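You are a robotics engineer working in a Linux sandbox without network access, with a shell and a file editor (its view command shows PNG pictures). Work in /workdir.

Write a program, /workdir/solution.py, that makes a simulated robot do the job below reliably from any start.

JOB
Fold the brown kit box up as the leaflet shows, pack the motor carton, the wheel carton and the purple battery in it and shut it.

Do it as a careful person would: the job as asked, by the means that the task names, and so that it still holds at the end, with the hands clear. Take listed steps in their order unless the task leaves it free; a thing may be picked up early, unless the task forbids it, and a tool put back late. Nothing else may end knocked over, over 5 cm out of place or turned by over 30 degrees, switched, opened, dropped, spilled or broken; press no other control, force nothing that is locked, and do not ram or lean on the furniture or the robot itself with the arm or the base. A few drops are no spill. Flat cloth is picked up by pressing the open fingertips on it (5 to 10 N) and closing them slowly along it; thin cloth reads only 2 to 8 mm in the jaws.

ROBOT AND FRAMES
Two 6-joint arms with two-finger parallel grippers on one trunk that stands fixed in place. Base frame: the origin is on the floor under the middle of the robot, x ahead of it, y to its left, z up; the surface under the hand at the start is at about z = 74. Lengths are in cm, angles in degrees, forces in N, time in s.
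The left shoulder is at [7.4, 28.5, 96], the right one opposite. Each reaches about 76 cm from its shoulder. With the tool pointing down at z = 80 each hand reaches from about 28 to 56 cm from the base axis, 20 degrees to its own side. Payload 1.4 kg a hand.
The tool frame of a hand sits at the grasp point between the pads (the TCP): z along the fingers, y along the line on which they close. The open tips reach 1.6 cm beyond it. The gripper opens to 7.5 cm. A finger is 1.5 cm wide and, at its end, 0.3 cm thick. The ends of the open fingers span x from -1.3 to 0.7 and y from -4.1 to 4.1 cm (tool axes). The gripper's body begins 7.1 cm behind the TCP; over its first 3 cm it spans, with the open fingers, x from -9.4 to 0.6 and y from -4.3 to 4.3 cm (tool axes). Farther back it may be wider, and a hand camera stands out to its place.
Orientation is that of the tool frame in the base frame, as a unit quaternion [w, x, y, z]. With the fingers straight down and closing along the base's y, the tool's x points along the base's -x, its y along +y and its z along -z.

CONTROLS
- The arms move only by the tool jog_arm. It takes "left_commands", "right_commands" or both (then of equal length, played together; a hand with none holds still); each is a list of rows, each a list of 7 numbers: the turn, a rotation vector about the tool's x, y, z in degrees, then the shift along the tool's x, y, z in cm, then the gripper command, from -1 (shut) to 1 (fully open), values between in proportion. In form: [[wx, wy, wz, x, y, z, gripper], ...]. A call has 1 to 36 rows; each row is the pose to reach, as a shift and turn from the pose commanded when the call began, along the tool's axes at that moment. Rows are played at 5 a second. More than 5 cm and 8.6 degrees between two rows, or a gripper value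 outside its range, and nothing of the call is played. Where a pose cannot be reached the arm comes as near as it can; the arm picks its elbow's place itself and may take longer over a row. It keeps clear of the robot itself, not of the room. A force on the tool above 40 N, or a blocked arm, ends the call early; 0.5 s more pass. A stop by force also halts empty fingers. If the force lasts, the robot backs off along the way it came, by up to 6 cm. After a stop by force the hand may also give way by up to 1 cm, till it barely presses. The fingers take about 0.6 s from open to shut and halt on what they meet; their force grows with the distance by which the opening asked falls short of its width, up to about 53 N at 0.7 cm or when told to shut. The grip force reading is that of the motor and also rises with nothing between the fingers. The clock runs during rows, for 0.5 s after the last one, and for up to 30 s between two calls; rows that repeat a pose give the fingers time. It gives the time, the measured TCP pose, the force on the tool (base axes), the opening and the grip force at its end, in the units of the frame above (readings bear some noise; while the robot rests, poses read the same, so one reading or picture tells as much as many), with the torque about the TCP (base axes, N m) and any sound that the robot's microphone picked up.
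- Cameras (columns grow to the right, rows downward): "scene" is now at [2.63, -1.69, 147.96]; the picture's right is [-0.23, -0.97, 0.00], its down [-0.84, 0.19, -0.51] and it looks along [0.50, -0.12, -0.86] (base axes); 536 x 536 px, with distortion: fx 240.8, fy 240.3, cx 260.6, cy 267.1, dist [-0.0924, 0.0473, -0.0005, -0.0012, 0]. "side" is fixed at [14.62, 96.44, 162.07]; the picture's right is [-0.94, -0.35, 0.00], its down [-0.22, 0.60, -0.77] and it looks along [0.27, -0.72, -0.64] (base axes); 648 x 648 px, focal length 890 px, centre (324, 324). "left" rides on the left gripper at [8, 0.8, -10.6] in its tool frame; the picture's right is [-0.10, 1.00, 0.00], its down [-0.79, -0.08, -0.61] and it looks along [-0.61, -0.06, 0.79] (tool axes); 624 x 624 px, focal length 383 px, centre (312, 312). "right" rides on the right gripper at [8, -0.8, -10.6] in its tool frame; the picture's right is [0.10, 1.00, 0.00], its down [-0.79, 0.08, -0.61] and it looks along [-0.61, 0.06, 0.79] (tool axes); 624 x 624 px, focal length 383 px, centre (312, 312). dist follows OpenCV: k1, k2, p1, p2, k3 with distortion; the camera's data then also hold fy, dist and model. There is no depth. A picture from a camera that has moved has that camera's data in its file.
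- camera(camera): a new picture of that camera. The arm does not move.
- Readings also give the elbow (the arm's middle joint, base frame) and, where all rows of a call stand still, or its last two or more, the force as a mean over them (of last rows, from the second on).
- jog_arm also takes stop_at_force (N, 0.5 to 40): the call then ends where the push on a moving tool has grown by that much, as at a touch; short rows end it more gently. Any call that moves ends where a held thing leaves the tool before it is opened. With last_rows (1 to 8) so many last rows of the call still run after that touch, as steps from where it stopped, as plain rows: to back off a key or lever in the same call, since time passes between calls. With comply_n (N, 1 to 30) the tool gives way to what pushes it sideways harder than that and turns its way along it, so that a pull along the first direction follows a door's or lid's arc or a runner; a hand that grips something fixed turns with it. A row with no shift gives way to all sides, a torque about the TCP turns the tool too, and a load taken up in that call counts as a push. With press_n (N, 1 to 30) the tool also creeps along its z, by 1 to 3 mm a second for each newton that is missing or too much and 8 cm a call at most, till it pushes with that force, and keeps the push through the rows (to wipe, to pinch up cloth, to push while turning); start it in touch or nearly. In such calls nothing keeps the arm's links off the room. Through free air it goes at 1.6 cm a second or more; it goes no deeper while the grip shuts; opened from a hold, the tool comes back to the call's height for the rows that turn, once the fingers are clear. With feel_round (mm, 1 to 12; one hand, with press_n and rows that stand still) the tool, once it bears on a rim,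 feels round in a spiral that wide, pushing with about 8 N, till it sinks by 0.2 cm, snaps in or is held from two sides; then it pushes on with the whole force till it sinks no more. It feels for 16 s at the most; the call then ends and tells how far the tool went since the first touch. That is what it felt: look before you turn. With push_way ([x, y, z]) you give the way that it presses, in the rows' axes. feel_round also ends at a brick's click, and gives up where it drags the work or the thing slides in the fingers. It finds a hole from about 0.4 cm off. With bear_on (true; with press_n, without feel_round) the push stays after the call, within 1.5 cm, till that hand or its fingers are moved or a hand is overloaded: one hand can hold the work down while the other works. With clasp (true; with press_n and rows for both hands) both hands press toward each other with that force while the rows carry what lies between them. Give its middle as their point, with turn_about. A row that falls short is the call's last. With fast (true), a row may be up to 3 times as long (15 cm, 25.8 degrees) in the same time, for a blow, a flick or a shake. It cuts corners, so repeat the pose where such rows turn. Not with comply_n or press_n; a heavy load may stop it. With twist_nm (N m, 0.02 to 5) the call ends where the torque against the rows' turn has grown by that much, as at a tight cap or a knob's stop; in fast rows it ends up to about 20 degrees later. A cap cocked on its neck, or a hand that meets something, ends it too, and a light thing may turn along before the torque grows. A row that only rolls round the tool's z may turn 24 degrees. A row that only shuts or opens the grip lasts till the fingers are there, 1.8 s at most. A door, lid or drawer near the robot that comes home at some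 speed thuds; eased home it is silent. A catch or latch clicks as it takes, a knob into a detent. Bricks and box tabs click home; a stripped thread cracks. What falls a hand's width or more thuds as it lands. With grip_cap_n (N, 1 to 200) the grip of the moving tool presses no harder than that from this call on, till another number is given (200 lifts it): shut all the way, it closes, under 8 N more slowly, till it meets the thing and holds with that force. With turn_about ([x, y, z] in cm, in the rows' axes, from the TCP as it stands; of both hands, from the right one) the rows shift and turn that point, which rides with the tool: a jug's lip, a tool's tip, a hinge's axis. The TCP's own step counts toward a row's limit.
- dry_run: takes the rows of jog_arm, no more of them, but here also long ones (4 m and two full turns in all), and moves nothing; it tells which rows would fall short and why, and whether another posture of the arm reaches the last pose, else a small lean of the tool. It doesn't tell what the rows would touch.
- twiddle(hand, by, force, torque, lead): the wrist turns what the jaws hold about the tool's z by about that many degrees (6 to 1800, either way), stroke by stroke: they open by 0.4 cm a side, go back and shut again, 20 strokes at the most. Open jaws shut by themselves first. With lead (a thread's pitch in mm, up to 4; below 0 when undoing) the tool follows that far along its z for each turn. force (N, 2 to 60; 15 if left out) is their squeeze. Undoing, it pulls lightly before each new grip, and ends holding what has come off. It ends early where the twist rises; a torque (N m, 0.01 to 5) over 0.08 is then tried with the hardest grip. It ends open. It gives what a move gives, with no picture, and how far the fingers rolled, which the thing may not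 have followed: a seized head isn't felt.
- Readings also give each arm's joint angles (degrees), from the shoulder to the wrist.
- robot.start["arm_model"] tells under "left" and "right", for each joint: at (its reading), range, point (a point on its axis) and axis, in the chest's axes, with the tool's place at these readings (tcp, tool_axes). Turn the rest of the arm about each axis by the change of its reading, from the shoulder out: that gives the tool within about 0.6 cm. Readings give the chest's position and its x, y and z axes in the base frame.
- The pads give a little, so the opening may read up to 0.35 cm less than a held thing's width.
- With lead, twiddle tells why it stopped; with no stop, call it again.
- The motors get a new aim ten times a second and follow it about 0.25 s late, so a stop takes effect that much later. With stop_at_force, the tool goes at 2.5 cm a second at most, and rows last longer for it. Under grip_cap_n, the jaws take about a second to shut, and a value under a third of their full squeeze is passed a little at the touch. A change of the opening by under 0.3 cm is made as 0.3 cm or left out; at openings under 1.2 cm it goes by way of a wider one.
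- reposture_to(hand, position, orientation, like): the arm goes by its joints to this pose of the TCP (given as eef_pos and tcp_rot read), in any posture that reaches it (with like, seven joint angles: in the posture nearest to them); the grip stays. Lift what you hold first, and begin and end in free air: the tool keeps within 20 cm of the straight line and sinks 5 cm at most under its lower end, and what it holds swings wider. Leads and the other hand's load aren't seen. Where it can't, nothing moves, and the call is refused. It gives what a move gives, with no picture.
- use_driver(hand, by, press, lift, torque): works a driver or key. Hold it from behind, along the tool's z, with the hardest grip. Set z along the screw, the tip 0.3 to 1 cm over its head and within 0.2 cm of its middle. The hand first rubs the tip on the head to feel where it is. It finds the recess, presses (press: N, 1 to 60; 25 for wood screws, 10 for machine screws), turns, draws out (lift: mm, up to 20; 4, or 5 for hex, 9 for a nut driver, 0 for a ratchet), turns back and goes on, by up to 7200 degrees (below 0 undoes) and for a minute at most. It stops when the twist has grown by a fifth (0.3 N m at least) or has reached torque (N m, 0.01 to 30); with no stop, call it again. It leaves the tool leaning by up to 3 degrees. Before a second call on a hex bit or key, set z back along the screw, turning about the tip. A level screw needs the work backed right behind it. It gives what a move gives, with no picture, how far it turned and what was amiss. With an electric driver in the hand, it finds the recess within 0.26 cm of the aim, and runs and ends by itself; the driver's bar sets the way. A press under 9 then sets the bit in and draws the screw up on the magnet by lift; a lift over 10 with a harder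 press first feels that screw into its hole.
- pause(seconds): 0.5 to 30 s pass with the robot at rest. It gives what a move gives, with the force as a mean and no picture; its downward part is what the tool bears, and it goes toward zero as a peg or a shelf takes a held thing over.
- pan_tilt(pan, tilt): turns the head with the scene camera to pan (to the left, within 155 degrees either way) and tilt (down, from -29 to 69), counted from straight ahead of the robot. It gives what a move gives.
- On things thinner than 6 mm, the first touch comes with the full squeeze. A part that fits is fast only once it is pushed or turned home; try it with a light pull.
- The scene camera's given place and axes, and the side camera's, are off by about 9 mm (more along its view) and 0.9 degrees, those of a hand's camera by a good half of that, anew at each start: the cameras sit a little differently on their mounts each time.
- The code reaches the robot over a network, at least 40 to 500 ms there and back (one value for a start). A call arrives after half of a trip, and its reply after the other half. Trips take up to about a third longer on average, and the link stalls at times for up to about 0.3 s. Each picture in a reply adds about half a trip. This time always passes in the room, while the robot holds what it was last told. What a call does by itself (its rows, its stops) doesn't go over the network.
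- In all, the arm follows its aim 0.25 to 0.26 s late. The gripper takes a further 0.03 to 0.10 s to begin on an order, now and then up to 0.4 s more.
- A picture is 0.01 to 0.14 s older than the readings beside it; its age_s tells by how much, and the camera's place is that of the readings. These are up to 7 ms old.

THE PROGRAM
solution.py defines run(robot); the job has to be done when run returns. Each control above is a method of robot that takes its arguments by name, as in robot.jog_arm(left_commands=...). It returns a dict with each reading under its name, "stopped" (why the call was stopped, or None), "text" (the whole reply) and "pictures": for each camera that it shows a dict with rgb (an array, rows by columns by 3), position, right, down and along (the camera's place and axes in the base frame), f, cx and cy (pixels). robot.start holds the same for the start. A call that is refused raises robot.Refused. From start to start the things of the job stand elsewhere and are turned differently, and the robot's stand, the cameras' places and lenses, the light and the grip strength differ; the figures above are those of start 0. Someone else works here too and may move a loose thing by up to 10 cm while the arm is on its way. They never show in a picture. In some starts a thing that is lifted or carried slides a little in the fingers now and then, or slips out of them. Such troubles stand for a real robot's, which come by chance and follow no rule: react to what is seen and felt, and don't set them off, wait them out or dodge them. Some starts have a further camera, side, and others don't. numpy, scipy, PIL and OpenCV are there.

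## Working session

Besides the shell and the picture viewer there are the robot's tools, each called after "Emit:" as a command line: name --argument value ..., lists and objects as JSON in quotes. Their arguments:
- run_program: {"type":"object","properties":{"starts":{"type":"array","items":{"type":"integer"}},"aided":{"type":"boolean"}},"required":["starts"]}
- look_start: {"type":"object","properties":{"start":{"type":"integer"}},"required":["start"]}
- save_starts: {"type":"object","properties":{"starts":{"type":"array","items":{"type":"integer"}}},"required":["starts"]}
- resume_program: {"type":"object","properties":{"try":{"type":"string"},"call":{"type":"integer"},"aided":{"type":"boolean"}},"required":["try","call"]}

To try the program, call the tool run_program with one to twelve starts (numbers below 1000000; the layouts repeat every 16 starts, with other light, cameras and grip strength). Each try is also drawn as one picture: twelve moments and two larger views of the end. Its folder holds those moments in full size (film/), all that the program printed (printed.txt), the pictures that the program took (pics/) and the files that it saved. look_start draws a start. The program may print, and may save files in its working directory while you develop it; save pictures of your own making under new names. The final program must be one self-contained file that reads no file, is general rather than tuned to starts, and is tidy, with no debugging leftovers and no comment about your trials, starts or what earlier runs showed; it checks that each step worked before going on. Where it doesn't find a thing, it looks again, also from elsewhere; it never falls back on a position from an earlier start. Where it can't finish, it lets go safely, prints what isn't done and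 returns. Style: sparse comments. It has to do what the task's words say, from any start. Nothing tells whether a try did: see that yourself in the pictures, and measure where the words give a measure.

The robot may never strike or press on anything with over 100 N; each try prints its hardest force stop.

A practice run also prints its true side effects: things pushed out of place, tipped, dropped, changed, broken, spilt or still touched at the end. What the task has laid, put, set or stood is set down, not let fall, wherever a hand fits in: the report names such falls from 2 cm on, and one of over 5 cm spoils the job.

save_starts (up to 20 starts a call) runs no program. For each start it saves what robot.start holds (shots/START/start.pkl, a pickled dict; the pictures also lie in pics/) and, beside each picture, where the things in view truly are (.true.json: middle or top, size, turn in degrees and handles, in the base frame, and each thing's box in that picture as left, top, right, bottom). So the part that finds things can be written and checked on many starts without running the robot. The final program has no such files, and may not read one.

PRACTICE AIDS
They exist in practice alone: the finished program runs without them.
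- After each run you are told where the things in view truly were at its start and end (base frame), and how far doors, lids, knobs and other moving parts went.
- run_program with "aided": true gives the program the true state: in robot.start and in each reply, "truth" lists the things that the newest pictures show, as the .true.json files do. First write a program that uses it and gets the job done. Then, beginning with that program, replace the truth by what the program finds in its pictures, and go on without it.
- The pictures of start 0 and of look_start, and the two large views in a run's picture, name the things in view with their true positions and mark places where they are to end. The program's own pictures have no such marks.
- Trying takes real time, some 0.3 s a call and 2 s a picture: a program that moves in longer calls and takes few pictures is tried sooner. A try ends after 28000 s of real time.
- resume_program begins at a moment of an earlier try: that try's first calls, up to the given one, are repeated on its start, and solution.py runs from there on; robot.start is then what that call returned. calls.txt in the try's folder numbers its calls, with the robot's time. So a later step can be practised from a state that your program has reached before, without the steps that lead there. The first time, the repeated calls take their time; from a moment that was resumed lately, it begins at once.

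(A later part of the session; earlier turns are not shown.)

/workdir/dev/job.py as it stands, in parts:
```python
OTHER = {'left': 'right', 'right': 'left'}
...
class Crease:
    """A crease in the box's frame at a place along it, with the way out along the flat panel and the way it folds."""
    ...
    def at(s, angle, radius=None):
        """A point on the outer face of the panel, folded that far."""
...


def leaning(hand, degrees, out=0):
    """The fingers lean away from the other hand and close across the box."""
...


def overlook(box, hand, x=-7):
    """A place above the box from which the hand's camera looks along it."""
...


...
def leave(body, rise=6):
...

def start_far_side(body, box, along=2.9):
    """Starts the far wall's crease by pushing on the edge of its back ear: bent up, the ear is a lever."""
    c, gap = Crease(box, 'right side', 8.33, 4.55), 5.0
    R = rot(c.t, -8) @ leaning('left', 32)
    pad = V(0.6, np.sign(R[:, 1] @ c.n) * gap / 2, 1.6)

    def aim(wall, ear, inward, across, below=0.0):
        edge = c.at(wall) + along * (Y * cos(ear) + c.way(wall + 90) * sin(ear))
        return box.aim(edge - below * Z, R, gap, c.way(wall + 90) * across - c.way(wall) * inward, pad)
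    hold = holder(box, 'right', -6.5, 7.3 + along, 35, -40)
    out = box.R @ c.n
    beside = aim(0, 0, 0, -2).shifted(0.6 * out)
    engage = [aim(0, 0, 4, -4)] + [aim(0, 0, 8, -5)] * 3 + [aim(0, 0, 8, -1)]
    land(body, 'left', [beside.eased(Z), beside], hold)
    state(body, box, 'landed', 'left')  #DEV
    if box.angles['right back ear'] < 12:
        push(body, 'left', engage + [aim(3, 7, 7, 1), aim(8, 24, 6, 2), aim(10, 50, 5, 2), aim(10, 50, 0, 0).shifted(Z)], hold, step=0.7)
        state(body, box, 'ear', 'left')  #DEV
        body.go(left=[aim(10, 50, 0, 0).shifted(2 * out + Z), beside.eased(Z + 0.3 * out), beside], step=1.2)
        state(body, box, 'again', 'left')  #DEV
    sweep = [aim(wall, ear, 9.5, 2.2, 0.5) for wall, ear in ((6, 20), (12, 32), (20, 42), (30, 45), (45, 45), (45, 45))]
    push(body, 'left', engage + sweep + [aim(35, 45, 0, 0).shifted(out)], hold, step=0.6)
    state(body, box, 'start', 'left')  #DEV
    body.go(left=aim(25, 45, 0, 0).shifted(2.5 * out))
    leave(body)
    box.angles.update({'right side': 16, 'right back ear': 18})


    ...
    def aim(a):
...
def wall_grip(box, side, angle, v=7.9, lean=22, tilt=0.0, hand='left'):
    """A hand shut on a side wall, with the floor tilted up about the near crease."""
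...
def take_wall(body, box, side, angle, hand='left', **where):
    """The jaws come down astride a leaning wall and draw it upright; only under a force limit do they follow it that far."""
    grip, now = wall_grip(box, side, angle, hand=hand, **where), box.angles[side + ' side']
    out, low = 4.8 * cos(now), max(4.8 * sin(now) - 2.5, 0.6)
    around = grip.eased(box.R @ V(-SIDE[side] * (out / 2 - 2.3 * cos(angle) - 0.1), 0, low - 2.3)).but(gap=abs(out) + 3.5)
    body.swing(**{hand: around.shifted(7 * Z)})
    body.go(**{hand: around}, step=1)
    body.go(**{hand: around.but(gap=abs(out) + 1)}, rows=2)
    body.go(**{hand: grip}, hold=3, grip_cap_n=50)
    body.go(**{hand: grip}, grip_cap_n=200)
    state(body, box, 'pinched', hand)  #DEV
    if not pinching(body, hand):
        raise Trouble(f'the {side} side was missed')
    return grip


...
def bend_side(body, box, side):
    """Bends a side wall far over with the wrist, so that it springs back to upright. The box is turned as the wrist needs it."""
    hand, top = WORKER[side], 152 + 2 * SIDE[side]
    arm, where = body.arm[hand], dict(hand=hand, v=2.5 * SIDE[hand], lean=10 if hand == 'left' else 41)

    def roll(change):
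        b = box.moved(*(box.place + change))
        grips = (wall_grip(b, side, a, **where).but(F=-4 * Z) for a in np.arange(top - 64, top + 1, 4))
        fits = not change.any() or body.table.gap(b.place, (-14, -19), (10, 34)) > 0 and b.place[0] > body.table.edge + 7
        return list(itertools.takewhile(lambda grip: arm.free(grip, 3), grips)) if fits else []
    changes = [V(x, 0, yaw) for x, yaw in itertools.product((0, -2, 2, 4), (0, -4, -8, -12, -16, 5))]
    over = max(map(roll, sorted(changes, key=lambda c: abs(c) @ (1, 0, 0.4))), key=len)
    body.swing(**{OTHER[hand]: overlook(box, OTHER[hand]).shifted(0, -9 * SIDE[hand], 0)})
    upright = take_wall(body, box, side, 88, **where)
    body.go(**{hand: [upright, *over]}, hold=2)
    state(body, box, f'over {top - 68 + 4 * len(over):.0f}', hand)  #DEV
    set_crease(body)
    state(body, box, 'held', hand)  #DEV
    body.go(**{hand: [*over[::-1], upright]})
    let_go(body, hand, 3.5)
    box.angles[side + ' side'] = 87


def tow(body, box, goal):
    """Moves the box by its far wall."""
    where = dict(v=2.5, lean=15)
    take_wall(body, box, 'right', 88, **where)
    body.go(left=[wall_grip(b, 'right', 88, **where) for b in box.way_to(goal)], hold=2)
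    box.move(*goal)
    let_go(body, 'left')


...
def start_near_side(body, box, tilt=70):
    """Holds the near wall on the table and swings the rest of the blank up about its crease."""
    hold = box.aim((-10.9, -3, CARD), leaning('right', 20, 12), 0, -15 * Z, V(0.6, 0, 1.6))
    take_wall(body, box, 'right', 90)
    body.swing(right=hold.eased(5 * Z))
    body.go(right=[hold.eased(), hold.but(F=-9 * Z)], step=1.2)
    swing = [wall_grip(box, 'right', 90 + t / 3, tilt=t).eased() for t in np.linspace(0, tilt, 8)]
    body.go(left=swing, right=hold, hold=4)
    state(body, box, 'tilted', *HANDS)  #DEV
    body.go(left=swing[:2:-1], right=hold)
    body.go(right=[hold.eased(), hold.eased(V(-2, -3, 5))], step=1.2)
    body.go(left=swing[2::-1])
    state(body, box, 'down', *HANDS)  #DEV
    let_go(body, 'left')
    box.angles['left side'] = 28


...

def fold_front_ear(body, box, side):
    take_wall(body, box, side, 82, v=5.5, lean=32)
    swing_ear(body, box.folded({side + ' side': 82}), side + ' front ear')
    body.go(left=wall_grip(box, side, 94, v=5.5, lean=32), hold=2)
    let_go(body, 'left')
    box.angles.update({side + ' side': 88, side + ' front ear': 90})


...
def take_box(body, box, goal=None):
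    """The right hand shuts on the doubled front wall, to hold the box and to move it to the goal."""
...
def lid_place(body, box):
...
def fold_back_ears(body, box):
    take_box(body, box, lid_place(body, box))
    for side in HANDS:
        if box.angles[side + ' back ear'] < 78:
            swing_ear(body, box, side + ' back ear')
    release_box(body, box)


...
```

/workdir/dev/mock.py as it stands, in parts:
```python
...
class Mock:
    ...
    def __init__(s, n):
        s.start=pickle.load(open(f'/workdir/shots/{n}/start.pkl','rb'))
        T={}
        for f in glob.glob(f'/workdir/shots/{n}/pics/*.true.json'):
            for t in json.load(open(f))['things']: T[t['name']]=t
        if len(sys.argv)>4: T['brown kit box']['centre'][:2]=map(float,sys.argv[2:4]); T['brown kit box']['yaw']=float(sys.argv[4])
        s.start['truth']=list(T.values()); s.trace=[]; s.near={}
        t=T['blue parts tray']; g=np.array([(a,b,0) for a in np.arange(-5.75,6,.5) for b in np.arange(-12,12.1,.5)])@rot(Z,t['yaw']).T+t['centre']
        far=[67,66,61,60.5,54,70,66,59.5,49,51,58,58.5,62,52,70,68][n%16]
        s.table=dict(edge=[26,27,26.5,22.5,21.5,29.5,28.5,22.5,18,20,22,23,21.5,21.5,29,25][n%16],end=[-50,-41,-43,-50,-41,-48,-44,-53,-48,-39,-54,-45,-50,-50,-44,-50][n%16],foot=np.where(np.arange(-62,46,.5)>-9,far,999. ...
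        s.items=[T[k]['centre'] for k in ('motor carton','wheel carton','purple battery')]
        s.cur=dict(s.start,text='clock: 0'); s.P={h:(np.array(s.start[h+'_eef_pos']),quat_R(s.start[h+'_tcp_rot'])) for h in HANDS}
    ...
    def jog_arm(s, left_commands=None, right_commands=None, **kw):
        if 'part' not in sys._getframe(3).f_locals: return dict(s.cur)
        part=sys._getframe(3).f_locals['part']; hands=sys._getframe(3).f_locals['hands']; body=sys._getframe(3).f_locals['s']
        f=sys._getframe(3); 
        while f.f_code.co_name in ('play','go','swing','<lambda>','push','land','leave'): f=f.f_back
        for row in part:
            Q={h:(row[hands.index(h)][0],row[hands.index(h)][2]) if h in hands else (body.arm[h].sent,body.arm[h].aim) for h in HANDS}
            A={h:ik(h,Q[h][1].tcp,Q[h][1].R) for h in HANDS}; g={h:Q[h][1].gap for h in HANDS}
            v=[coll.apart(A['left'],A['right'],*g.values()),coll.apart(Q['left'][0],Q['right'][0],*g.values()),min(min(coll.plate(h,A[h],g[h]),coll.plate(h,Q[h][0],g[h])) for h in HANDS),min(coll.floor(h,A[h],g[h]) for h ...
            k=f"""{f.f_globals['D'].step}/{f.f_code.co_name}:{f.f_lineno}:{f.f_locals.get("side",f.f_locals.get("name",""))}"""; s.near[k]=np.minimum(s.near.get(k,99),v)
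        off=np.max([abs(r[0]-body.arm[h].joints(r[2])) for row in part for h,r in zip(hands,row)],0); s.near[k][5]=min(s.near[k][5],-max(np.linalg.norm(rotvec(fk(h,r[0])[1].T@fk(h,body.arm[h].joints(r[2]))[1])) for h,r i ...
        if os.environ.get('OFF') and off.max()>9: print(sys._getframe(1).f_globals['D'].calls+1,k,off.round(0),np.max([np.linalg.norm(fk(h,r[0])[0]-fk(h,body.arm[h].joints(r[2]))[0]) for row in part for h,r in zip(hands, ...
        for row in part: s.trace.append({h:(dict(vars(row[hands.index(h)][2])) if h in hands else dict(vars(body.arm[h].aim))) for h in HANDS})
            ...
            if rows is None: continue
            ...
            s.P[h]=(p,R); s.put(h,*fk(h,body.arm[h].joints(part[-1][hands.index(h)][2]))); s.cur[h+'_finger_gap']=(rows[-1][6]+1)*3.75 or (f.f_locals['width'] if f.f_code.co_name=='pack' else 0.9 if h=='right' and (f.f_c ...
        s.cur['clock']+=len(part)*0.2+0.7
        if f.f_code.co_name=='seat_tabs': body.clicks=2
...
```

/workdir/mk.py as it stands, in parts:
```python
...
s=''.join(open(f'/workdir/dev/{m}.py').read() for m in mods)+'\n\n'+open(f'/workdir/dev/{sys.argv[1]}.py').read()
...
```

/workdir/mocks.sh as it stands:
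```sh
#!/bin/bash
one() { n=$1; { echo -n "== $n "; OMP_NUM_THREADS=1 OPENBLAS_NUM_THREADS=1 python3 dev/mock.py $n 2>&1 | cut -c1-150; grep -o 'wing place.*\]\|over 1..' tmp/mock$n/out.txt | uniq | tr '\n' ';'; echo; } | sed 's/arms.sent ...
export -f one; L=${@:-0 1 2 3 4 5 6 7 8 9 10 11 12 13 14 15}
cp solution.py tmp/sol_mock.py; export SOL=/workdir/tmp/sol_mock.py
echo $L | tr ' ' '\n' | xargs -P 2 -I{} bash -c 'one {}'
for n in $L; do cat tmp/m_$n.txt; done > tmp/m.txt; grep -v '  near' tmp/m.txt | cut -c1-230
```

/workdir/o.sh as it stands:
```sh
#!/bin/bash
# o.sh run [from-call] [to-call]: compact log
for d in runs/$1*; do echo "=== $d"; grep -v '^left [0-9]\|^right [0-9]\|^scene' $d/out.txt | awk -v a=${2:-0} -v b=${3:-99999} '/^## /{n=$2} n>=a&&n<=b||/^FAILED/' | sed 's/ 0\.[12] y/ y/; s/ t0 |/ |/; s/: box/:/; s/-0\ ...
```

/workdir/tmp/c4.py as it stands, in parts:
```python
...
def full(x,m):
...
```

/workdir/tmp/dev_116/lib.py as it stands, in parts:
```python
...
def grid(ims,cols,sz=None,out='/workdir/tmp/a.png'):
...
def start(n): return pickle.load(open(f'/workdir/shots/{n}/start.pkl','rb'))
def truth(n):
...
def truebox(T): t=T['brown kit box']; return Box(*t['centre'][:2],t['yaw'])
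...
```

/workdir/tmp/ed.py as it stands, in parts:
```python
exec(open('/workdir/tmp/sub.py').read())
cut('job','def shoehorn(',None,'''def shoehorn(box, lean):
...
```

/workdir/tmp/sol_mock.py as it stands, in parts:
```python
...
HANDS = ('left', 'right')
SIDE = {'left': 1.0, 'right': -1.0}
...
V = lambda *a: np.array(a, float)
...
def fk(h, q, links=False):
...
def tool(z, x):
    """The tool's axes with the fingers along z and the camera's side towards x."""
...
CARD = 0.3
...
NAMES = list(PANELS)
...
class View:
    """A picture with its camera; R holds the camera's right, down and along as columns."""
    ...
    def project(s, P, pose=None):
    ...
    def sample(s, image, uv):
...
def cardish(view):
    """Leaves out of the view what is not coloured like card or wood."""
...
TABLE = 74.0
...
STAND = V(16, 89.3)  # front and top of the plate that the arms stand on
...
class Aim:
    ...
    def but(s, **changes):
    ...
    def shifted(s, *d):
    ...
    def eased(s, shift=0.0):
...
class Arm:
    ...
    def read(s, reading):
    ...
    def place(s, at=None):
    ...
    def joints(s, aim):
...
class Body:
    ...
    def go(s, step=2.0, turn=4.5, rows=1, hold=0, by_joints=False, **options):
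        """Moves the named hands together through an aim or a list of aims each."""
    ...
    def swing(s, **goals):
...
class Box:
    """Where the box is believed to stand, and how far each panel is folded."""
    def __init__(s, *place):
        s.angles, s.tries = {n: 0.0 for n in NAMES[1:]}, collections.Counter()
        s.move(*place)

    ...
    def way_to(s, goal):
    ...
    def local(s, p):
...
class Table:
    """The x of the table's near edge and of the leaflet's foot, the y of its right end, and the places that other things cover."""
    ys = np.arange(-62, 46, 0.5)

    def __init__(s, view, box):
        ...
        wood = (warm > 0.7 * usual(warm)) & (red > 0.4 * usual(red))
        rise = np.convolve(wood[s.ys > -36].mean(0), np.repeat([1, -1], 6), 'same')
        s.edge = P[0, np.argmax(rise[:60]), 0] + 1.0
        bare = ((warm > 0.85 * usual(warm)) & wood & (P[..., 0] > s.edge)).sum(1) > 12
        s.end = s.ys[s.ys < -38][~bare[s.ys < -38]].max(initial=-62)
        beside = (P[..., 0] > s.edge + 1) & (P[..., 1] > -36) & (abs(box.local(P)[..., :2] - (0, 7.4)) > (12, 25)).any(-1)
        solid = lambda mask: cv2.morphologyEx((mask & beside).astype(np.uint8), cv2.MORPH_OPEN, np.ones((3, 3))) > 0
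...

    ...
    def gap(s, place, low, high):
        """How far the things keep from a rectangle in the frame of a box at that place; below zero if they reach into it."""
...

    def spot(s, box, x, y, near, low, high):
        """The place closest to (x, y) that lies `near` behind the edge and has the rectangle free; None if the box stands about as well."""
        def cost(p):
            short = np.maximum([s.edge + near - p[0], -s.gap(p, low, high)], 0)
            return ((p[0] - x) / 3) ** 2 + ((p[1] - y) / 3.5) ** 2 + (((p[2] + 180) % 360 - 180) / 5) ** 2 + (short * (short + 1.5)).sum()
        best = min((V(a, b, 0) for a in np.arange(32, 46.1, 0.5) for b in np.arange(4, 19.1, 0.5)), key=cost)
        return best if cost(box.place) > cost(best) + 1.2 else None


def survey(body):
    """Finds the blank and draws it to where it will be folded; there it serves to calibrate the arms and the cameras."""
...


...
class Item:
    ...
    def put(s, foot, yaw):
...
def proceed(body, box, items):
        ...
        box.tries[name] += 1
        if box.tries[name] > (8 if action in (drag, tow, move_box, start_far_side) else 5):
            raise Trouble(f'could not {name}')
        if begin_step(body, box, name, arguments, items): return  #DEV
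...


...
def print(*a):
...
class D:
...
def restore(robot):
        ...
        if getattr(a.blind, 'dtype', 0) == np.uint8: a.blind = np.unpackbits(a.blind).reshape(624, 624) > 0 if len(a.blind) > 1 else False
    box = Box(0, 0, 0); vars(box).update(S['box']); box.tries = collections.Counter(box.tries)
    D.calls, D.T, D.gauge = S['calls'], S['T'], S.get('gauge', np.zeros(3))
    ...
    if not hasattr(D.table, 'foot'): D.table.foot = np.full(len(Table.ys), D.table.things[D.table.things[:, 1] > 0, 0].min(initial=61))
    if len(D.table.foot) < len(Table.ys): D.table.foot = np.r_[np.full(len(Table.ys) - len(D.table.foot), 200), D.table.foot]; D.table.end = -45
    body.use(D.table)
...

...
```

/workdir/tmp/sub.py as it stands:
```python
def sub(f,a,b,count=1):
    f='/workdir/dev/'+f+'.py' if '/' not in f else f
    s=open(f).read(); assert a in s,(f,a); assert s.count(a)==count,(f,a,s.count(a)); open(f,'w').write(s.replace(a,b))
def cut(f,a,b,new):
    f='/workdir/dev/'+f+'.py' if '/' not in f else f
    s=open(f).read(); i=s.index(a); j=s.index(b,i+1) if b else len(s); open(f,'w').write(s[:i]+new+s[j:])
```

```bash
cd /workdir && cat > tmp/p1.py <<'E'
exec(open('/workdir/tmp/sub.py').read())
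sub('sight','''        rise = np.convolve(wood[s.ys > -36].mean(0), np.repeat([1, -1], 6), 'same')
        s.edge = P[0, np.argmax(rise[:60]), 0] + 1.0
''','''        uncovered = (abs(box.local(P)[..., :2] - (0, 7.4)) > (15.5, 28)).any(-1) & (P[..., 1] > -40)
        rise = cv2.filter2D(wood.astype(np.float32), -1, np.repeat([[-1.0, 1.0]], 5, 1)) * uncovered
        lines = itertools.product(range(8, 56), np.arange(-0.16, 0.161, 0.02))
        column, _ = max(lines, key=lambda l: rise[np.arange(len(s.ys)), np.round(l[0] + l[1] * (s.ys - 12)).astype(int)].sum())
        s.edge = max(P[0, column, 0] + 0.3, STAND[0] + 6)
''')
cut('sight','    def spot(s, box','def survey(body)','''    def spot(s, box, x, y, near, low, high):
        """The place closest to (x, y) that lies `near` behind the edge and has the rectangle free; None if the box stands about as well."""
        def cost(p, spare=0.0):
            short = np.maximum(V(s.edge + near - p[0], -s.gap(p, low, high)) + spare, 0)
            return ((p[0] - x) / 3) ** 2 + ((p[1] - y) / 3.5) ** 2 + (((p[2] + 180) % 360 - 180) / 5) ** 2 + (short * (short + 1.5)).sum()
        best = min((V(a, b, 0) for a in np.arange(32, 46.1, 0.5) for b in np.arange(4, 19.1, 0.5)), key=lambda p: cost(p, 0.6))
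        return best if cost(box.place) > cost(best) + 1.5 + 1.5 * box.shoves ** 2 else None


''')
sub('sight',"s.angles, s.tries = {n: 0.0 for n in NAMES[1:]}, collections.Counter()","s.angles, s.tries, s.shoves = {n: 0.0 for n in NAMES[1:]}, collections.Counter(), 0")
sub('main','''        if box.tries[name] > (8 if action in (drag, tow, move_box, start_far_side) else 5):
''','''        box.shoves = box.shoves + 1 if action in (drag, tow, move_box) else 0
        if box.tries[name] > (20 if box.shoves else 8 if action is start_far_side else 5):
''')
sub('job','''    body.swing(**{OTHER[hand]: overlook(box, OTHER[hand]).shifted(0, -9 * SIDE[hand], 0)})
    upright''','''    upright''')
sub('job','''    body.swing(**{hand: around.shifted(7 * Z)})
    body.go(**{hand: around}, step=1)
''','''    body.swing(**{OTHER[hand]: overlook(box, OTHER[hand]).shifted(0, -9 * SIDE[hand], 0)})
    body.swing(**{hand: around.shifted(7 * Z)})
    body.go(**{hand: around}, step=1)
''')
sub('job','''    body.go(left=[wall_grip(b, 'right', 88, **where) for b in box.way_to(goal)], hold=2)
''','''    beyond = goal + np.clip(goal - box.place, -0.4, 0.4)
    body.go(left=[wall_grip(b, 'right', 88, **where) for b in box.way_to(beyond)], hold=2)
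''')
sub('job',"leaning('right', 20, 12), 0, -15 * Z","leaning('right', 20, np.interp(box.place[0], (34.5, 37), (5, 12))), 0, -15 * Z")
sub('job','''    body.go(left=aim(25, 45, 0, 0).shifted(2.5 * out))
    leave(body)
''','''    body.go(left=aim(25, 45, 0, 0).shifted(2.5 * out), right=[hold.eased(), hold.eased(V(0, -3, 3))])
    leave(body)
''')
sub('job','''def fold_front_ear(body, box, side):
''','''def flatten(body, box, name):
    """Presses the front or back wall down on the table, since the ears pass only just above it."""
    hand, c = 'right' if 'front' in name else 'left', Crease(box, name, 0, 4.2)
    down = [box.aim(c.at(a) + CARD * Z, tool(V(0.3, -0.2 * SIDE[hand], -1), -X)) for a in np.linspace(box.angles[name], 0, 3)]
    body.swing(**{hand: down[0].shifted(8 * Z)})
    body.go(**{hand: down + [down[-1].but(F=-11 * Z)] * 6 + [down[-1], down[-1].shifted(8 * Z)]}, step=1.2)
    box.angles[name] = 0


def fold_front_ear(body, box, side):
    if box.angles['front wall'] > 6 or box.tries['fold front ear ' + side] > 1:
        flatten(body, box, 'front wall')
''')
sub('job','''    take_box(body, box, lid_place(body, box))
    for side in HANDS:
        if box.angles[side + ' back ear'] < 78:''','''    take_box(body, box, lid_place(body, box))
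    flatten(body, box, 'back wall')
    for side in HANDS:
        if box.angles[side + ' back ear'] < 78:''')
sub('debug',"box = Box(0, 0, 0); vars(box).update(S['box']); box.tries","box = Box(0, 0, 0); vars(box).update(S['box']); box.tries")
E
python3 tmp/p1.py && cat > tmp/edge.py <<'E'
exec(open('/workdir/dev/lib.py').read())
ims=[]
for n in range(16):
    S=start(n); T=truth(n); b=truebox(T); v=cardish(View(S['pictures']['scene']))
    t=Table(v,b); print(n,t.edge,t.end,end='; ')
for run in ('123_start5','123_start8','123_start9','123_start15','116_start5'):
    L,P,K=pickle.load(open(f'runs/{run}/log.pkl','rb'))
    cp=pickle.load(open(f'runs/{run}/cps.pkl','rb')); k0=[k for k in sorted(cp) if pickle.loads(cp[k])['table']][0]; S=pickle.loads(cp[k0])
    sc=[p for p in P if p['cam']=='scene' and p['call']<=k0][-1]
    v=View(sc['pic']); v.p,v.R=S['head']; b=Box(*S['box']['place']); print(run,S['table']['edge'],Table(v,b).edge)
E
python3 tmp/edge.py; ./mk.py e54; ./mocks.sh 9 5; grep near tmp/m.txt | cut -c1-120
```

```text
0 25.3 -53.0; 1 26.3 -42.5; 2 25.8 -42.5; 3 22.0 -53.5; 4 22.0 -44.5; 5 28.3 -49.5; 6 27.8 -42.5; 7 22.0 -56.0; 8 22.0 -47.5; 9 22.0 -42.5; 10 22.0 -54.5; 11 22.3 -45.0; 12 22.0 -53.5; 13 22.0 -50.0; 14 27.3 -42.0; 15 24.3 -54.5; 123_start5 28.0 25.3
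123_start8 18.0 22.0
123_start9 22.0 22.0
123_start15 24.5 22.8
116_start5 29.5 28.3
== 9 ["FAILED could not shut lid ['exp:1934', 'proceed:1743']\n"] 1018
over 150;over 154;wing place left [ 36.   6.   9.   7. 100.   0.];wing place right [ 36.   6.  18.   0. 110. 108.];
== 5 ["FAILED could not shut lid ['exp:1934', 'proceed:1743']\n"] 1024
over 150;over 154;wing place left [44.  6.  9.  7. 99.  0.];wing place right [ 44.   6.   9.   7. 110. 100.];
  near drag/drag:1087:  [27.4 26.9  0.3 12.6 10.9 -1.4 10.3]
  near drag/drag:1088:  [26.8 26.8 -0.5  4.3 41.4 -7.4 12. ]
  near drag/drag:1091:  [26.8 26.5  0.6  5.6 49.9 -1.4 12.1]
  near start far side/start_far_side:1128:  [  6.2   6.3   0.2   4.    3.2 -10.9  20. ]
  near start far side/start_far_side:1131:  [  7.5   3.1   1.    4.    3.8 -10.9  25.8]
  near start far side/start_far_side:1133:  [ 8.5  9.9  1.   4.   3.8 -2.1 25.8]
  near start far side/start_far_side:1136:  [  5.3  -0.6   1.    4.    3.8 -10.9  25.8]
  near start far side/start_far_side:1138:  [ 7.6  8.1  1.   5.   3.8 -1.6 24. ]
  near bend side right/bend_side:1210:right  [ 9.8  9.7  0.9  2.5  9.8 -7.9 17.5]
  near bend side right/bend_side:1214:right  [ 9.8  9.7  0.9  2.5  9.8 -0.7 17.5]
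  near bend side left/bend_side:1210:left  [22.3 23.1  6.3  0.2  4.4 -3.6  4.2]
  near bend side left/bend_side:1214:left  [22.3 23.2  6.3  0.2  4.4 -1.4  4.2]
  near start front/start_front:1300:  [ 13.7  13.8  13.3   3.1  25.9 -12.1  -0.1]
  near start front/start_front:1302:  [  3.8   8.   12.7   3.1  25.5 -17.1  -0.1]
  near start front/start_front:1304:  [  3.8   8.   12.7   3.1  25.5 -17.1  -0.1]
  near start front/start_front:1305:  [ 8.8  9.2 13.   3.1 36.6 -0.7 -0.1]
  near shut lid/shut_lid:1597:  [  8.5   8.2  -0.8   8.4  31.1 -19.3   6.1]
  near shut lid/shut_lid:1605:  [ 8.6  9.1 -0.4  9.5 27.2 -1.   7.9]
  near drag/drag:1088:  [25.9 25.5  0.8  5.6  8.9 -5.5 10.9]
  near bend side left/bend_side:1210:left  [20.3 20.9  9.8  0.2 17.9 -4.3 11.9]
  near bend side left/bend_side:1214:left  [20.3 21.  10.2  0.2 17.9 -2.5 11.9]
  near shut lid/shut_lid:1597:  [  8.5   8.4   3.1   8.4  43.5 -22.   10.9]
```

```bash
cd /workdir && cat > tmp/p1.py <<'E'
exec(open('/workdir/tmp/sub.py').read())
sub('sight','''        rise = cv2.filter2D(wood.astype(np.float32), -1, np.repeat([[-1.0, 1.0]], 5, 1)) * uncovered
''','''        rise = cv2.filter2D(np.clip(red - blue, 0, usual(red - blue)), -1, np.repeat([[-1.0, 1.0]], 3, 1)) * uncovered
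''')
E
python3 tmp/p1.py; python3 tmp/edge.py
```

```text
0 26.3 -53.0; 1 27.3 -42.5; 2 26.8 -42.5; 3 22.0 -53.5; 4 22.0 -44.5; 5 30.8 -49.5; 6 28.8 -42.5; 7 22.3 -56.0; 8 22.0 -47.5; 9 22.0 -42.5; 10 22.0 -54.5; 11 22.3 -45.0; 12 22.0 -53.5; 13 22.0 -50.0; 14 30.3 -42.0; 15 24.8 -54.5; 123_start5 28.0 32.3
123_start8 18.0 22.0
123_start9 22.0 22.0
123_start15 24.5 23.8
116_start5 29.5 31.8
```

```bash
cd /workdir && cat > tmp/edge2.py <<'E'
exec(open('/workdir/dev/lib.py').read())
cases=[]
for n in range(16):
    S=start(n); T=truth(n); cases.append((str(n),cardish(View(S['pictures']['scene'])),truebox(T)))
for run in ('123_start5','123_start8','123_start9','123_start15','116_start5'):
    L,P,K=pickle.load(open(f'runs/{run}/log.pkl','rb'))
    cp=pickle.load(open(f'runs/{run}/cps.pkl','rb')); k0=[k for k in sorted(cp) if pickle.loads(cp[k])['table']][0]; S=pickle.loads(cp[k0])
    sc=[p for p in P if p['cam']=='scene' and p['call']<=k0][-1]
    v=View(sc['pic']); v.p,v.R=S['head']; cases.append((run,v,Box(*S['box']['place'])))
ims=[]
for name,view,box in cases:
    ys=np.arange(-62,66,0.5)
    P = np.stack(np.broadcast_arrays(*np.meshgrid(np.arange(12, 80, 0.5), ys), TABLE), -1)
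    red,green, blue = (view.sample(view.rgb[..., k].astype(np.float32), view.project(P)) + 8 for k in (0,1, 2))
    uncovered = (abs(box.local(P)[..., :2] - (0, 7.4)) > (15.5, 28)).any(-1) & (P[..., 1] > -42)
    rise = np.clip(cv2.filter2D(np.log(np.maximum(red - blue,0)+15), -1, np.array([[-1.0,-1,0,1, 1.0]])),0,1) * uncovered
    lines = itertools.product(np.arange(12, 56,0.5), np.arange(-0.16, 0.161, 0.01))
    c,k = max(lines, key=lambda l: rise[np.arange(len(ys)), np.round(l[0] + l[1] * (ys - 12)).astype(int)].sum())
    print(name,12+c/2,round(k/2,3),end='; ')
    im=np.dstack([blue,green,red]).clip(0,255).astype(np.uint8)[:,:60]
    im=cv2.resize(im,None,fx=2.4,fy=2.4)
    for i in range(0,len(ys),6): cv2.circle(im,(int((c+k*(ys[i]-12)+.5)*2.4),int((i+.5)*2.4)),1,(0,255,0),-1)
    im=im.transpose(1,0,2)[::-1,::-1].copy(); cv2.putText(im,name,(3,12),0,.45,(255,255,255)); ims.append(im)
grid(ims[:1]+ims[2:3]+ims[5:7]+ims[11:12]+ims[14:]+ims[1:2]+ims[7:8],2)
E
python3 tmp/edge2.py
```

```text
0 26.0 0.0; 1 26.75 -0.015; 2 26.0 -0.005; 3 21.0 -0.015; 4 20.75 -0.01; 5 18.0 0.0; 6 18.75 -0.005; 7 21.5 -0.005; 8 19.0 -0.04; 9 18.5 -0.04; 10 20.25 0.0; 11 21.25 0.0; 12 20.5 0.0; 13 18.5 -0.035; 14 29.5 0.0; 15 24.25 0.0; 123_start5 18.5 0.055; 123_start8 18.0 0.035; 123_start9 20.0 -0.005; 123_start15 23.25 0.0; 116_start5 18.5 0.045; 
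```

View /workdir/tmp/a.png

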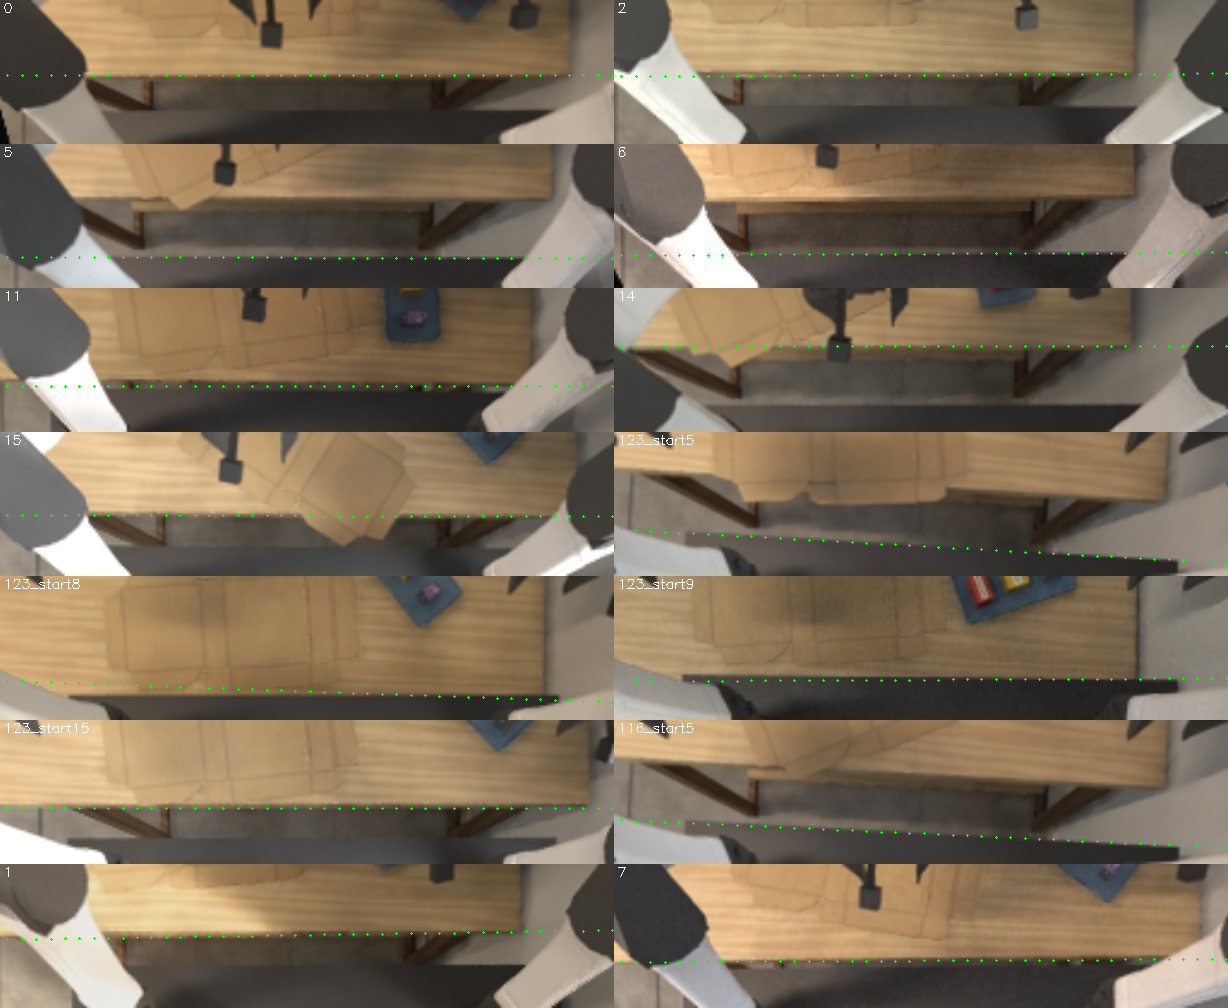

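```bash
cd /workdir && sed -i 's/np.clip(cv2.filter2D(np.log(np.maximum(red - blue,0)+15), -1, np.array(\[\[-1.0,-1,0,1, 1.0\]\])),0,1)/np.maximum(cv2.filter2D(red - blue, -1, np.array([[-1.0,-1,0,1, 1.0]])),0)/' tmp/edge2.py && python3 tmp/edge2.py
```

```text
0 26.0 0.0; 1 26.75 -0.015; 2 26.5 0.005; 3 21.5 0.0; 4 20.75 -0.015; 5 30.5 0.005; 6 30.0 -0.015; 7 21.75 -0.015; 8 19.25 -0.04; 9 19.5 -0.01; 10 20.25 0.005; 11 22.25 0.0; 12 20.5 0.0; 13 18.75 -0.035; 14 29.5 0.0; 15 24.5 0.01; 123_start5 31.0 0.06; 123_start8 18.0 0.025; 123_start9 20.5 0.005; 123_start15 24.0 0.0; 116_start5 31.0 0.055; 
```

```bash
cd /workdir && cat > tmp/p1.py <<'E'
exec(open('/workdir/tmp/sub.py').read())
cut('sight','        uncovered = (abs','        bare = ','''        uncovered = (abs(box.local(P)[..., :2] - (0, 7.4)) > (15.5, 28)).any(-1) & (P[..., 1] > -42)
        rise = np.maximum(cv2.filter2D(red - blue, -1, V(-1, -1, 0, 1, 1)[None]), 0) * uncovered
        lines = itertools.product(np.arange(12, 56, 0.5), np.arange(-0.16, 0.161, 0.01))
        column, _ = max(lines, key=lambda l: rise[np.arange(len(s.ys)), np.round(l[0] + l[1] * (s.ys - 12)).astype(int)].sum())
        s.edge = max(P[0, 0, 0] + column / 2, STAND[0] + 6)
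''')
sub('sight',"ys = np.arange(-62, 46, 0.5)","ys = np.arange(-62, 66, 0.5)")
sub('sight',"beside = (P[..., 0] > s.edge + 1) & (P[..., 1] > -36) &","beside = (P[..., 0] > s.edge + 1) & (abs(P[..., 1] - 5) < 41) &")
sub('debug',"if len(D.table.foot) < len(Table.ys): D.table.foot = np.r_[np.full(len(Table.ys) - len(D.table.foot), 200), D.table.foot]; D.table.end = -45","if len(D.table.foot) < len(Table.ys): D.table.foot = np.r_[D.table.foot, np.full(len(Table.ys) - len(D.table.foot), 200)]")
sub('mock',"edge=[26,27,26.5,22.5,21.5,29.5,28.5,22.5,18,20,22,23,21.5,21.5,29,25]","edge=[26,27,26.5,22,22,31,30,22,22,22,22,22.3,22,22,29.5,24.5]")
sub('mock',"np.arange(-62,46,.5)>-9","abs(np.arange(-62,66,.5)-13)<22")
sub('mock',"        s.cur['clock']+=len(part)","        if f.f_code.co_name=='shut_lid' and 'left' in hands and part[-1][hands.index('left')][2].F[2]<-9: s.put('left',*fk('left',body.arm['left'].joints(part[-1][hands.index('left')][2].shifted(-1.5*Z))))\n        s.cur['clock']+=len(part)")
E
python3 tmp/p1.py; python3 tmp/edge.py;  ./mk.py e54; ./mocks.sh 6 5; grep near tmp/m.txt | cut -c1-120; ./mk.py e54 123_start9 322
```

```text
0 26.0 -53.0; 1 26.75 -43.0; 2 26.5 -42.5; 3 22.0 -53.5; 4 22.0 -44.5; 5 30.5 -49.5; 6 30.0 -42.5; 7 22.0 -56.0; 8 22.0 -47.5; 9 22.0 -42.5; 10 22.0 -54.5; 11 22.25 -45.0; 12 22.0 -54.0; 13 22.0 -50.0; 14 29.5 -42.0; 15 24.5 -54.5; 123_start5 28.0 31.0
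123_start8 18.0 22.0
123_start9 22.0 22.0
123_start15 24.5 24.0
116_start5 29.5 31.0
== 6 mock ok 860
over 150;over 154;wing place left [ 44.   6.   9.   7. 100.   0.];wing place right [ 44.   6.   9.   7. 110. 100.];
== 5 mock ok 832
over 150;over 154;wing place left [ 45.   6.  18.   7. 101.   0.];wing place right [ 45.   6.  18.   0. 112. 112.];
  near bend side left/bend_side:1210:left  [20.2 20.9 10.1  0.2  9.3 -4.6  9.8]
  near bend side left/bend_side:1214:left  [20.2 20.9 10.5  0.2  9.3 -2.6  9.8]
  near bend side left/bend_side:1210:left  [20.3 21.  10.9  0.2  8.5 -4.2 11.7]
  near bend side left/bend_side:1214:left  [20.3 21.  11.3  0.2  8.5 -2.3 11.7]
resume 123_start9 322
```

Emit:
resume_program --try "123_start9" --call 322 --aided true

```text
start 9: the program ran to its end; ended at 930 s after 142 calls; force stops 0; side effects: none; picture: runs/124_start9/film.png
truly, at the start (base frame, cm): brown kit box middle [32.0, 17.7, 74.1], turned 15.0 degrees; motor carton middle [36.7, -10.0, 75.9], turned 21.0 degrees; brown kit box inside top [31.9, 17.9, 74.3], turned 15.0 degrees; wheel carton middle [39.2, -17.1, 75.6], turned 21.0 degrees; purple battery middle [41.8, -24.1, 75.2], turned 16.0 degrees; blue parts tray middle [39.2, -17.1, 74.6], turned 19.0 degrees; brown kit box front wall middle [34.8, 7.0, 74.1], turned to -0.0 degrees (shut 90.0, open 0.0); brown kit box wall top middle [35.5, 4.4, 74.1], turned to -0.0 degrees (shut 90.0, open 0.0); brown kit box left side middle [20.8, 14.7, 74.1], turned to 0.0 degrees (shut 90.0, open 0.0); brown kit box left front ear middle [23.7, 3.9, 74.1], turned to -0.0 degrees (shut 90.0, open 0.0); brown kit box inner wall middle [36.2, 1.8, 74.1], turned to 0.0 degrees (shut 90.0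, open 0.0); brown kit box right side middle [43.1, 20.7, 74.1], turned to 0.0 degrees (shut 90.0, open 0.0); brown kit box right front ear middle [46.0, 9.8, 74.1], turned to -0.0 degrees (shut 90.0, open 0.0); brown kit box back wall middle [29.1, 28.4, 74.1], turned to -0.0 degrees (shut 90.0, open 0.0); brown kit box left back ear middle [18.0, 25.4, 74.1], turned to 0.0 degrees (shut 90.0, open 0.0); brown kit box right back ear middle [40.3, 31.3, 74.1], turned to 0.0 degrees (shut 90.0, open 0.0)
truly, at the end (base frame, cm): brown kit box middle [33.6, -18.0, 79.2], turned 2.0 degrees; motor carton middle [32.4, -16.1, 75.9], turned -3.0 degrees; brown kit box inside top [33.6, -17.8, 79.2], turned 2.0 degrees; wheel carton middle [36.1, -20.0, 75.6], turned 26.0 degrees; purple battery middle [40.3, -26.4, 75.2], turned 26.0 degrees; brown kit box wall top middle [34.1, -23.5, 87.1], turned to 83.8 degrees (shut 90.0, open 0.0); brown kit box left front ear middle [27.8, -24.8, 85.1], turned to 89.6 degrees (shut 90.0, open 0.0); brown kit box front wall middle [34.1, -24.8, 85.0], turned to 89.4 degrees (shut 90.0, open 0.0); brown kit box inner wall middle [34.0, -24.1, 84.8], turned to 95.3 degrees (shut 90.0, open 0.0); brown kit box right front ear middle [40.3, -24.3, 84.7], turned to 89.6 degrees (shut 90.0, open 0.0); brown kit box left side middle [24.5, -17.3, 81.7], turned to 90.1 degrees (shut 90.0, open 0.0); brown kit box lid middle [32.7, 2.8, 75.5], turned to 1.2 degrees (shut 90.0, open 0.0); brown kit box left lid wing middle [22.1, 2.7, 75.9], turned to 0.9 degrees (shut 90.0, open 0.0); brown kit box lid flap middle [32.3, 12.9, 75.5], turned to 0.8 degrees (shut 90.0, open 0.0); brown kit box left back ear middle [26.8, -9.7, 78.0], turned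 to 89.5 degrees (shut 90.0, open 0.0); brown kit box right side middle [42.8, -16.6, 81.0], turned to 89.8 degrees (shut 90.0, open 0.0)
truly, parts that move: brown kit box front wall turns from 90 (shut) to 0 (open) degrees: -0 at the start, -0.1 to 90.6 on the way, 89.4 at the end; brown kit box wall top turns from 90 (shut) to 0 (open) degrees: -0 at the start, -0 to 97.9 on the way, 83.8 at the end; brown kit box left side turns from 90 (shut) to 0 (open) degrees: 0 at the start, 0 to 149.2 on the way, 90.1 at the end; brown kit box left front ear turns from 90 (shut) to 0 (open) degrees: -0 at the start, -32.8 to 159.9 on the way, 89.6 at the end; brown kit box inner wall turns from 90 (shut) to 0 (open) degrees: 0 at the start, 0 to 109.7 on the way, 95.3 at the end; brown kit box right side turns from 90 (shut) to 0 (open) degrees: 0 at the start, 0 to 149.2 on the way, 89.8 at the end; brown kit box right front ear turns from 90 (shut) to 0 (open) degrees: -0 at the start, -32.8 to 172 on the way, 89.6 at the end; brown kit box back wall turns from 90 (shut) to 0 (open) degrees: -0 at the start, -0 to 26.7 on the way, 21.9 at the end
```

```bash
cd /workdir && ./o.sh 124_start9 | cut -c1-230 | head -60
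```

```text
=== runs/124_start9
## 322 fold back ears
[325 660s] taken: 0.1 0.1 y-1 | BW 4 LBE -17 RBE -3 | r 1.0,-8.3,1.2 e 0,0,0 F -0,-0,-1 g 0.8/60
[331 684s] ear: 0.2 -0.2 y0 | LBE 171 | l -7.7,4.9,1.7 e -0.5,0.5,-0.3 F -1,-2,-2 g 0/47
[335 696s] ear: 0.2 -0.2 y0 | LBE 92 RBE 172 | l 8.3,4.5,2.5 e 1.0,0.1,0.5 F 1,-1,-2 g 0/46
[345 712s] look: 0.2 -0.2 y0 | LBE 92 RBE 92
     seen [-0.1 -0.3  0.3] 217/1.3 214/1.5 217/1.4 214/1.5 154/1.6
## 345 raise back
[348 721s] taken: 0.1 0.2 y-0 | LBE 91 RBE 92 | r 0.9,-8.3,1.2 e -0.1,0,0 F -0,-0,-2 g 0.8/60
[352 736s] pinched: -0.1 0.1 -0.1 y-0 t30 | BW 4 | l 0,30.9,-0.5 e 0,-0.1,-0.2 F -0,0,0 g 0.2/60 | r 0.7,-8.4,1.1 e -0.3,-0.1,-0.1 F -1,0,2 g 0.8/60
[353 741s] up: 0.2 -0.1 y-0 | BW 91 LID 16 FLAP -9 | l 0.6,3.6,21.8 e 0.6,0.2,0.5 F -1,-1,3 g 0.2/60 | r 0.9,-8.5,1.3 e -0.1,-0.2,0.1 F -0,-0,-3 g 0.8/60
[364 761s] look: 0.2 0.1 y-1 | BW 34 LID 3 LBE 91
     seen [-0.1 -0.1  0.9] 241/1.5 173/1.6 249/1.5 178/1.6 143/1.8
## 364 fold wing left
wing place left [ 41.  10.  18.  13. 100.   0.]
[367 772s] taken: 0.1 0.2 y-1 | LBE 91 RBE 92 | r 0.9,-8.2,1.3 e -0.1,0.1,0.1 F -0,-0,-2 g 0.8/60
   !! 369 left hand out of reach: row 10 (row 10: the arm would meet the robot's body; short by 1.1 cm and 6.0 degrees)
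fold wing left: a move fell short
[380 789s] look: -0.4 -1.1 y-5 | BW 27 LBE 91 RBE 92
     seen [-0.1 -0.2  0.7] 223/1.4 160/1.6 230/1.3 202/1.5 156/1.8
## 380 fold wing left
wing place left [ 41.   6.  18.  22. 105.   0.]
[383 799s] taken: 0.1 0.2 y-1 | BW 27 LBE 91 RBE 92 | r 0.9,-8.3,1.2 e -0.1,0,0 F -0,-0,-2 g 0.8/60
   !! 385 left hand out of reach: row 13 (row 13: the arm would meet the robot's body; short by 0.5 cm and 3.0 degrees)
fold wing left: a move fell short
   !! 386 left hand out of reach: row 5 (row 5: joint 4 at its end (1 is at the shoulder); short by 1.6 cm and 0 degrees)
[395 818s] look: -0.3 -1.2 y-3 | BW 25 LBE 91 RBE 91
     seen [-0.2 -0.1  0.6] 215/1.4 160/1.4 227/1.3 202/1.3 158/1.7
## 395 fold wing left
wing place left [ 41.   6.  18.  24. 105.   0.]
[398 828s] taken: 0.2 0.1 y-1 | BW 25 RBE 91 | r 1.0,-8.4,1.3 e 0,-0.1,0.1 F -0,-0,-3 g 0.8/60
   !! 400 left hand out of reach: row 14 (row 14: the arm would meet the robot's body; short by 0.6 cm and 6.0 degrees)
fold wing left: a move fell short
   !! 401 left hand out of reach: row 5 (row 5: joint 4 at its end (1 is at the shoulder); short by 1.8 cm and 0 degrees)
[411 848s] look: -3.0 -8.5 2.2 y-3 t14 | BW -21 LBE 91
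     seen [-0.2  0.4  0.7] 225/0.8 169/0.5 225/0.5 201/0.5 153/0.8
## 411 raise back
[414 858s] taken: 0.1 0 1.0 y3 t11 | BW 7 RBE 91 | r 2.5,-7.4,2.4 e 1.5,0.9,1.2 F 1,-1,-10 g 1.9/60
raise back: the front wall was missed
[423 867s] look: -2.0 -3.5 2.5 y-1 t16 | BW -28 RBE 91
     MOVED motor carton [ 37.81 -11.68  74.4 ] [34.5, -12.6, 75.9] 15.0 0
     seen [-1.1  0.  -1.8] 224/0.4 167/0.3 244/0.1 183/0.5 158/0.9
## 423 raise back
[426 877s] taken: 1.9 0.4 0.3 y5 t14 |  | r 2.8,-6.7,2.3 e 1.8,1.6,1.1 F 0,-2,-10 g 2.3/60
raise back: the front wall was missed
[435 887s] look: 0 -3.9 2.8 y-2 t18 | BW -36 RBE 90
     MOVED motor carton [ 35.91 -12.88  74.4 ] [33.4, -14.1, 75.9] 13.0 0
     MOVED wheel carton [ 40.41 -18.68  74.4 ] [38.1, -19.3, 75.6] 26.0 0
     seen [-0.2  0.4  0.2] 244/0.6 173/0.1 203/0.3 179/0.1 178/0.7
## 435 raise back
[438 897s] taken: 0.1 0 0.9 y5 t14 | BW 8 | r 2.8,-7.5,2.0 e 1.8,0.8,0.8 F 0,-2,-10 g 1.9/57
raise back: the front wall was missed
[447 908s] look: -2.2 -6.1 4.8 y-1 t24 | BW -45 RBE 90
     MOVED motor carton [ 34.81 -14.38  74.4 ] [32.2, -15.5, 75.9] 9.0 0
     MOVED wheel carton [ 39.51 -19.58  74.4 ] [36.0, -20.1, 75.6] 28.0 0
     seen [-0.7  0.4 -1.4] 199/0.4 149/-0.1 197/0.1 189/0.1 218/0.8
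## 447 raise back
[450 918s] taken: 1.1 0.2 -0.2 y1 t6 | BW 21 | r 1.6,-6.8,1.8 e 0.6,1.5,0.6 F 2,-3,-15 g 2.6/60
raise back: the front wall was missed
[459 929s] look: -2.5 -3.9 5.2 y-8 t25 | BW -45 LBE 90 RBE 90
```

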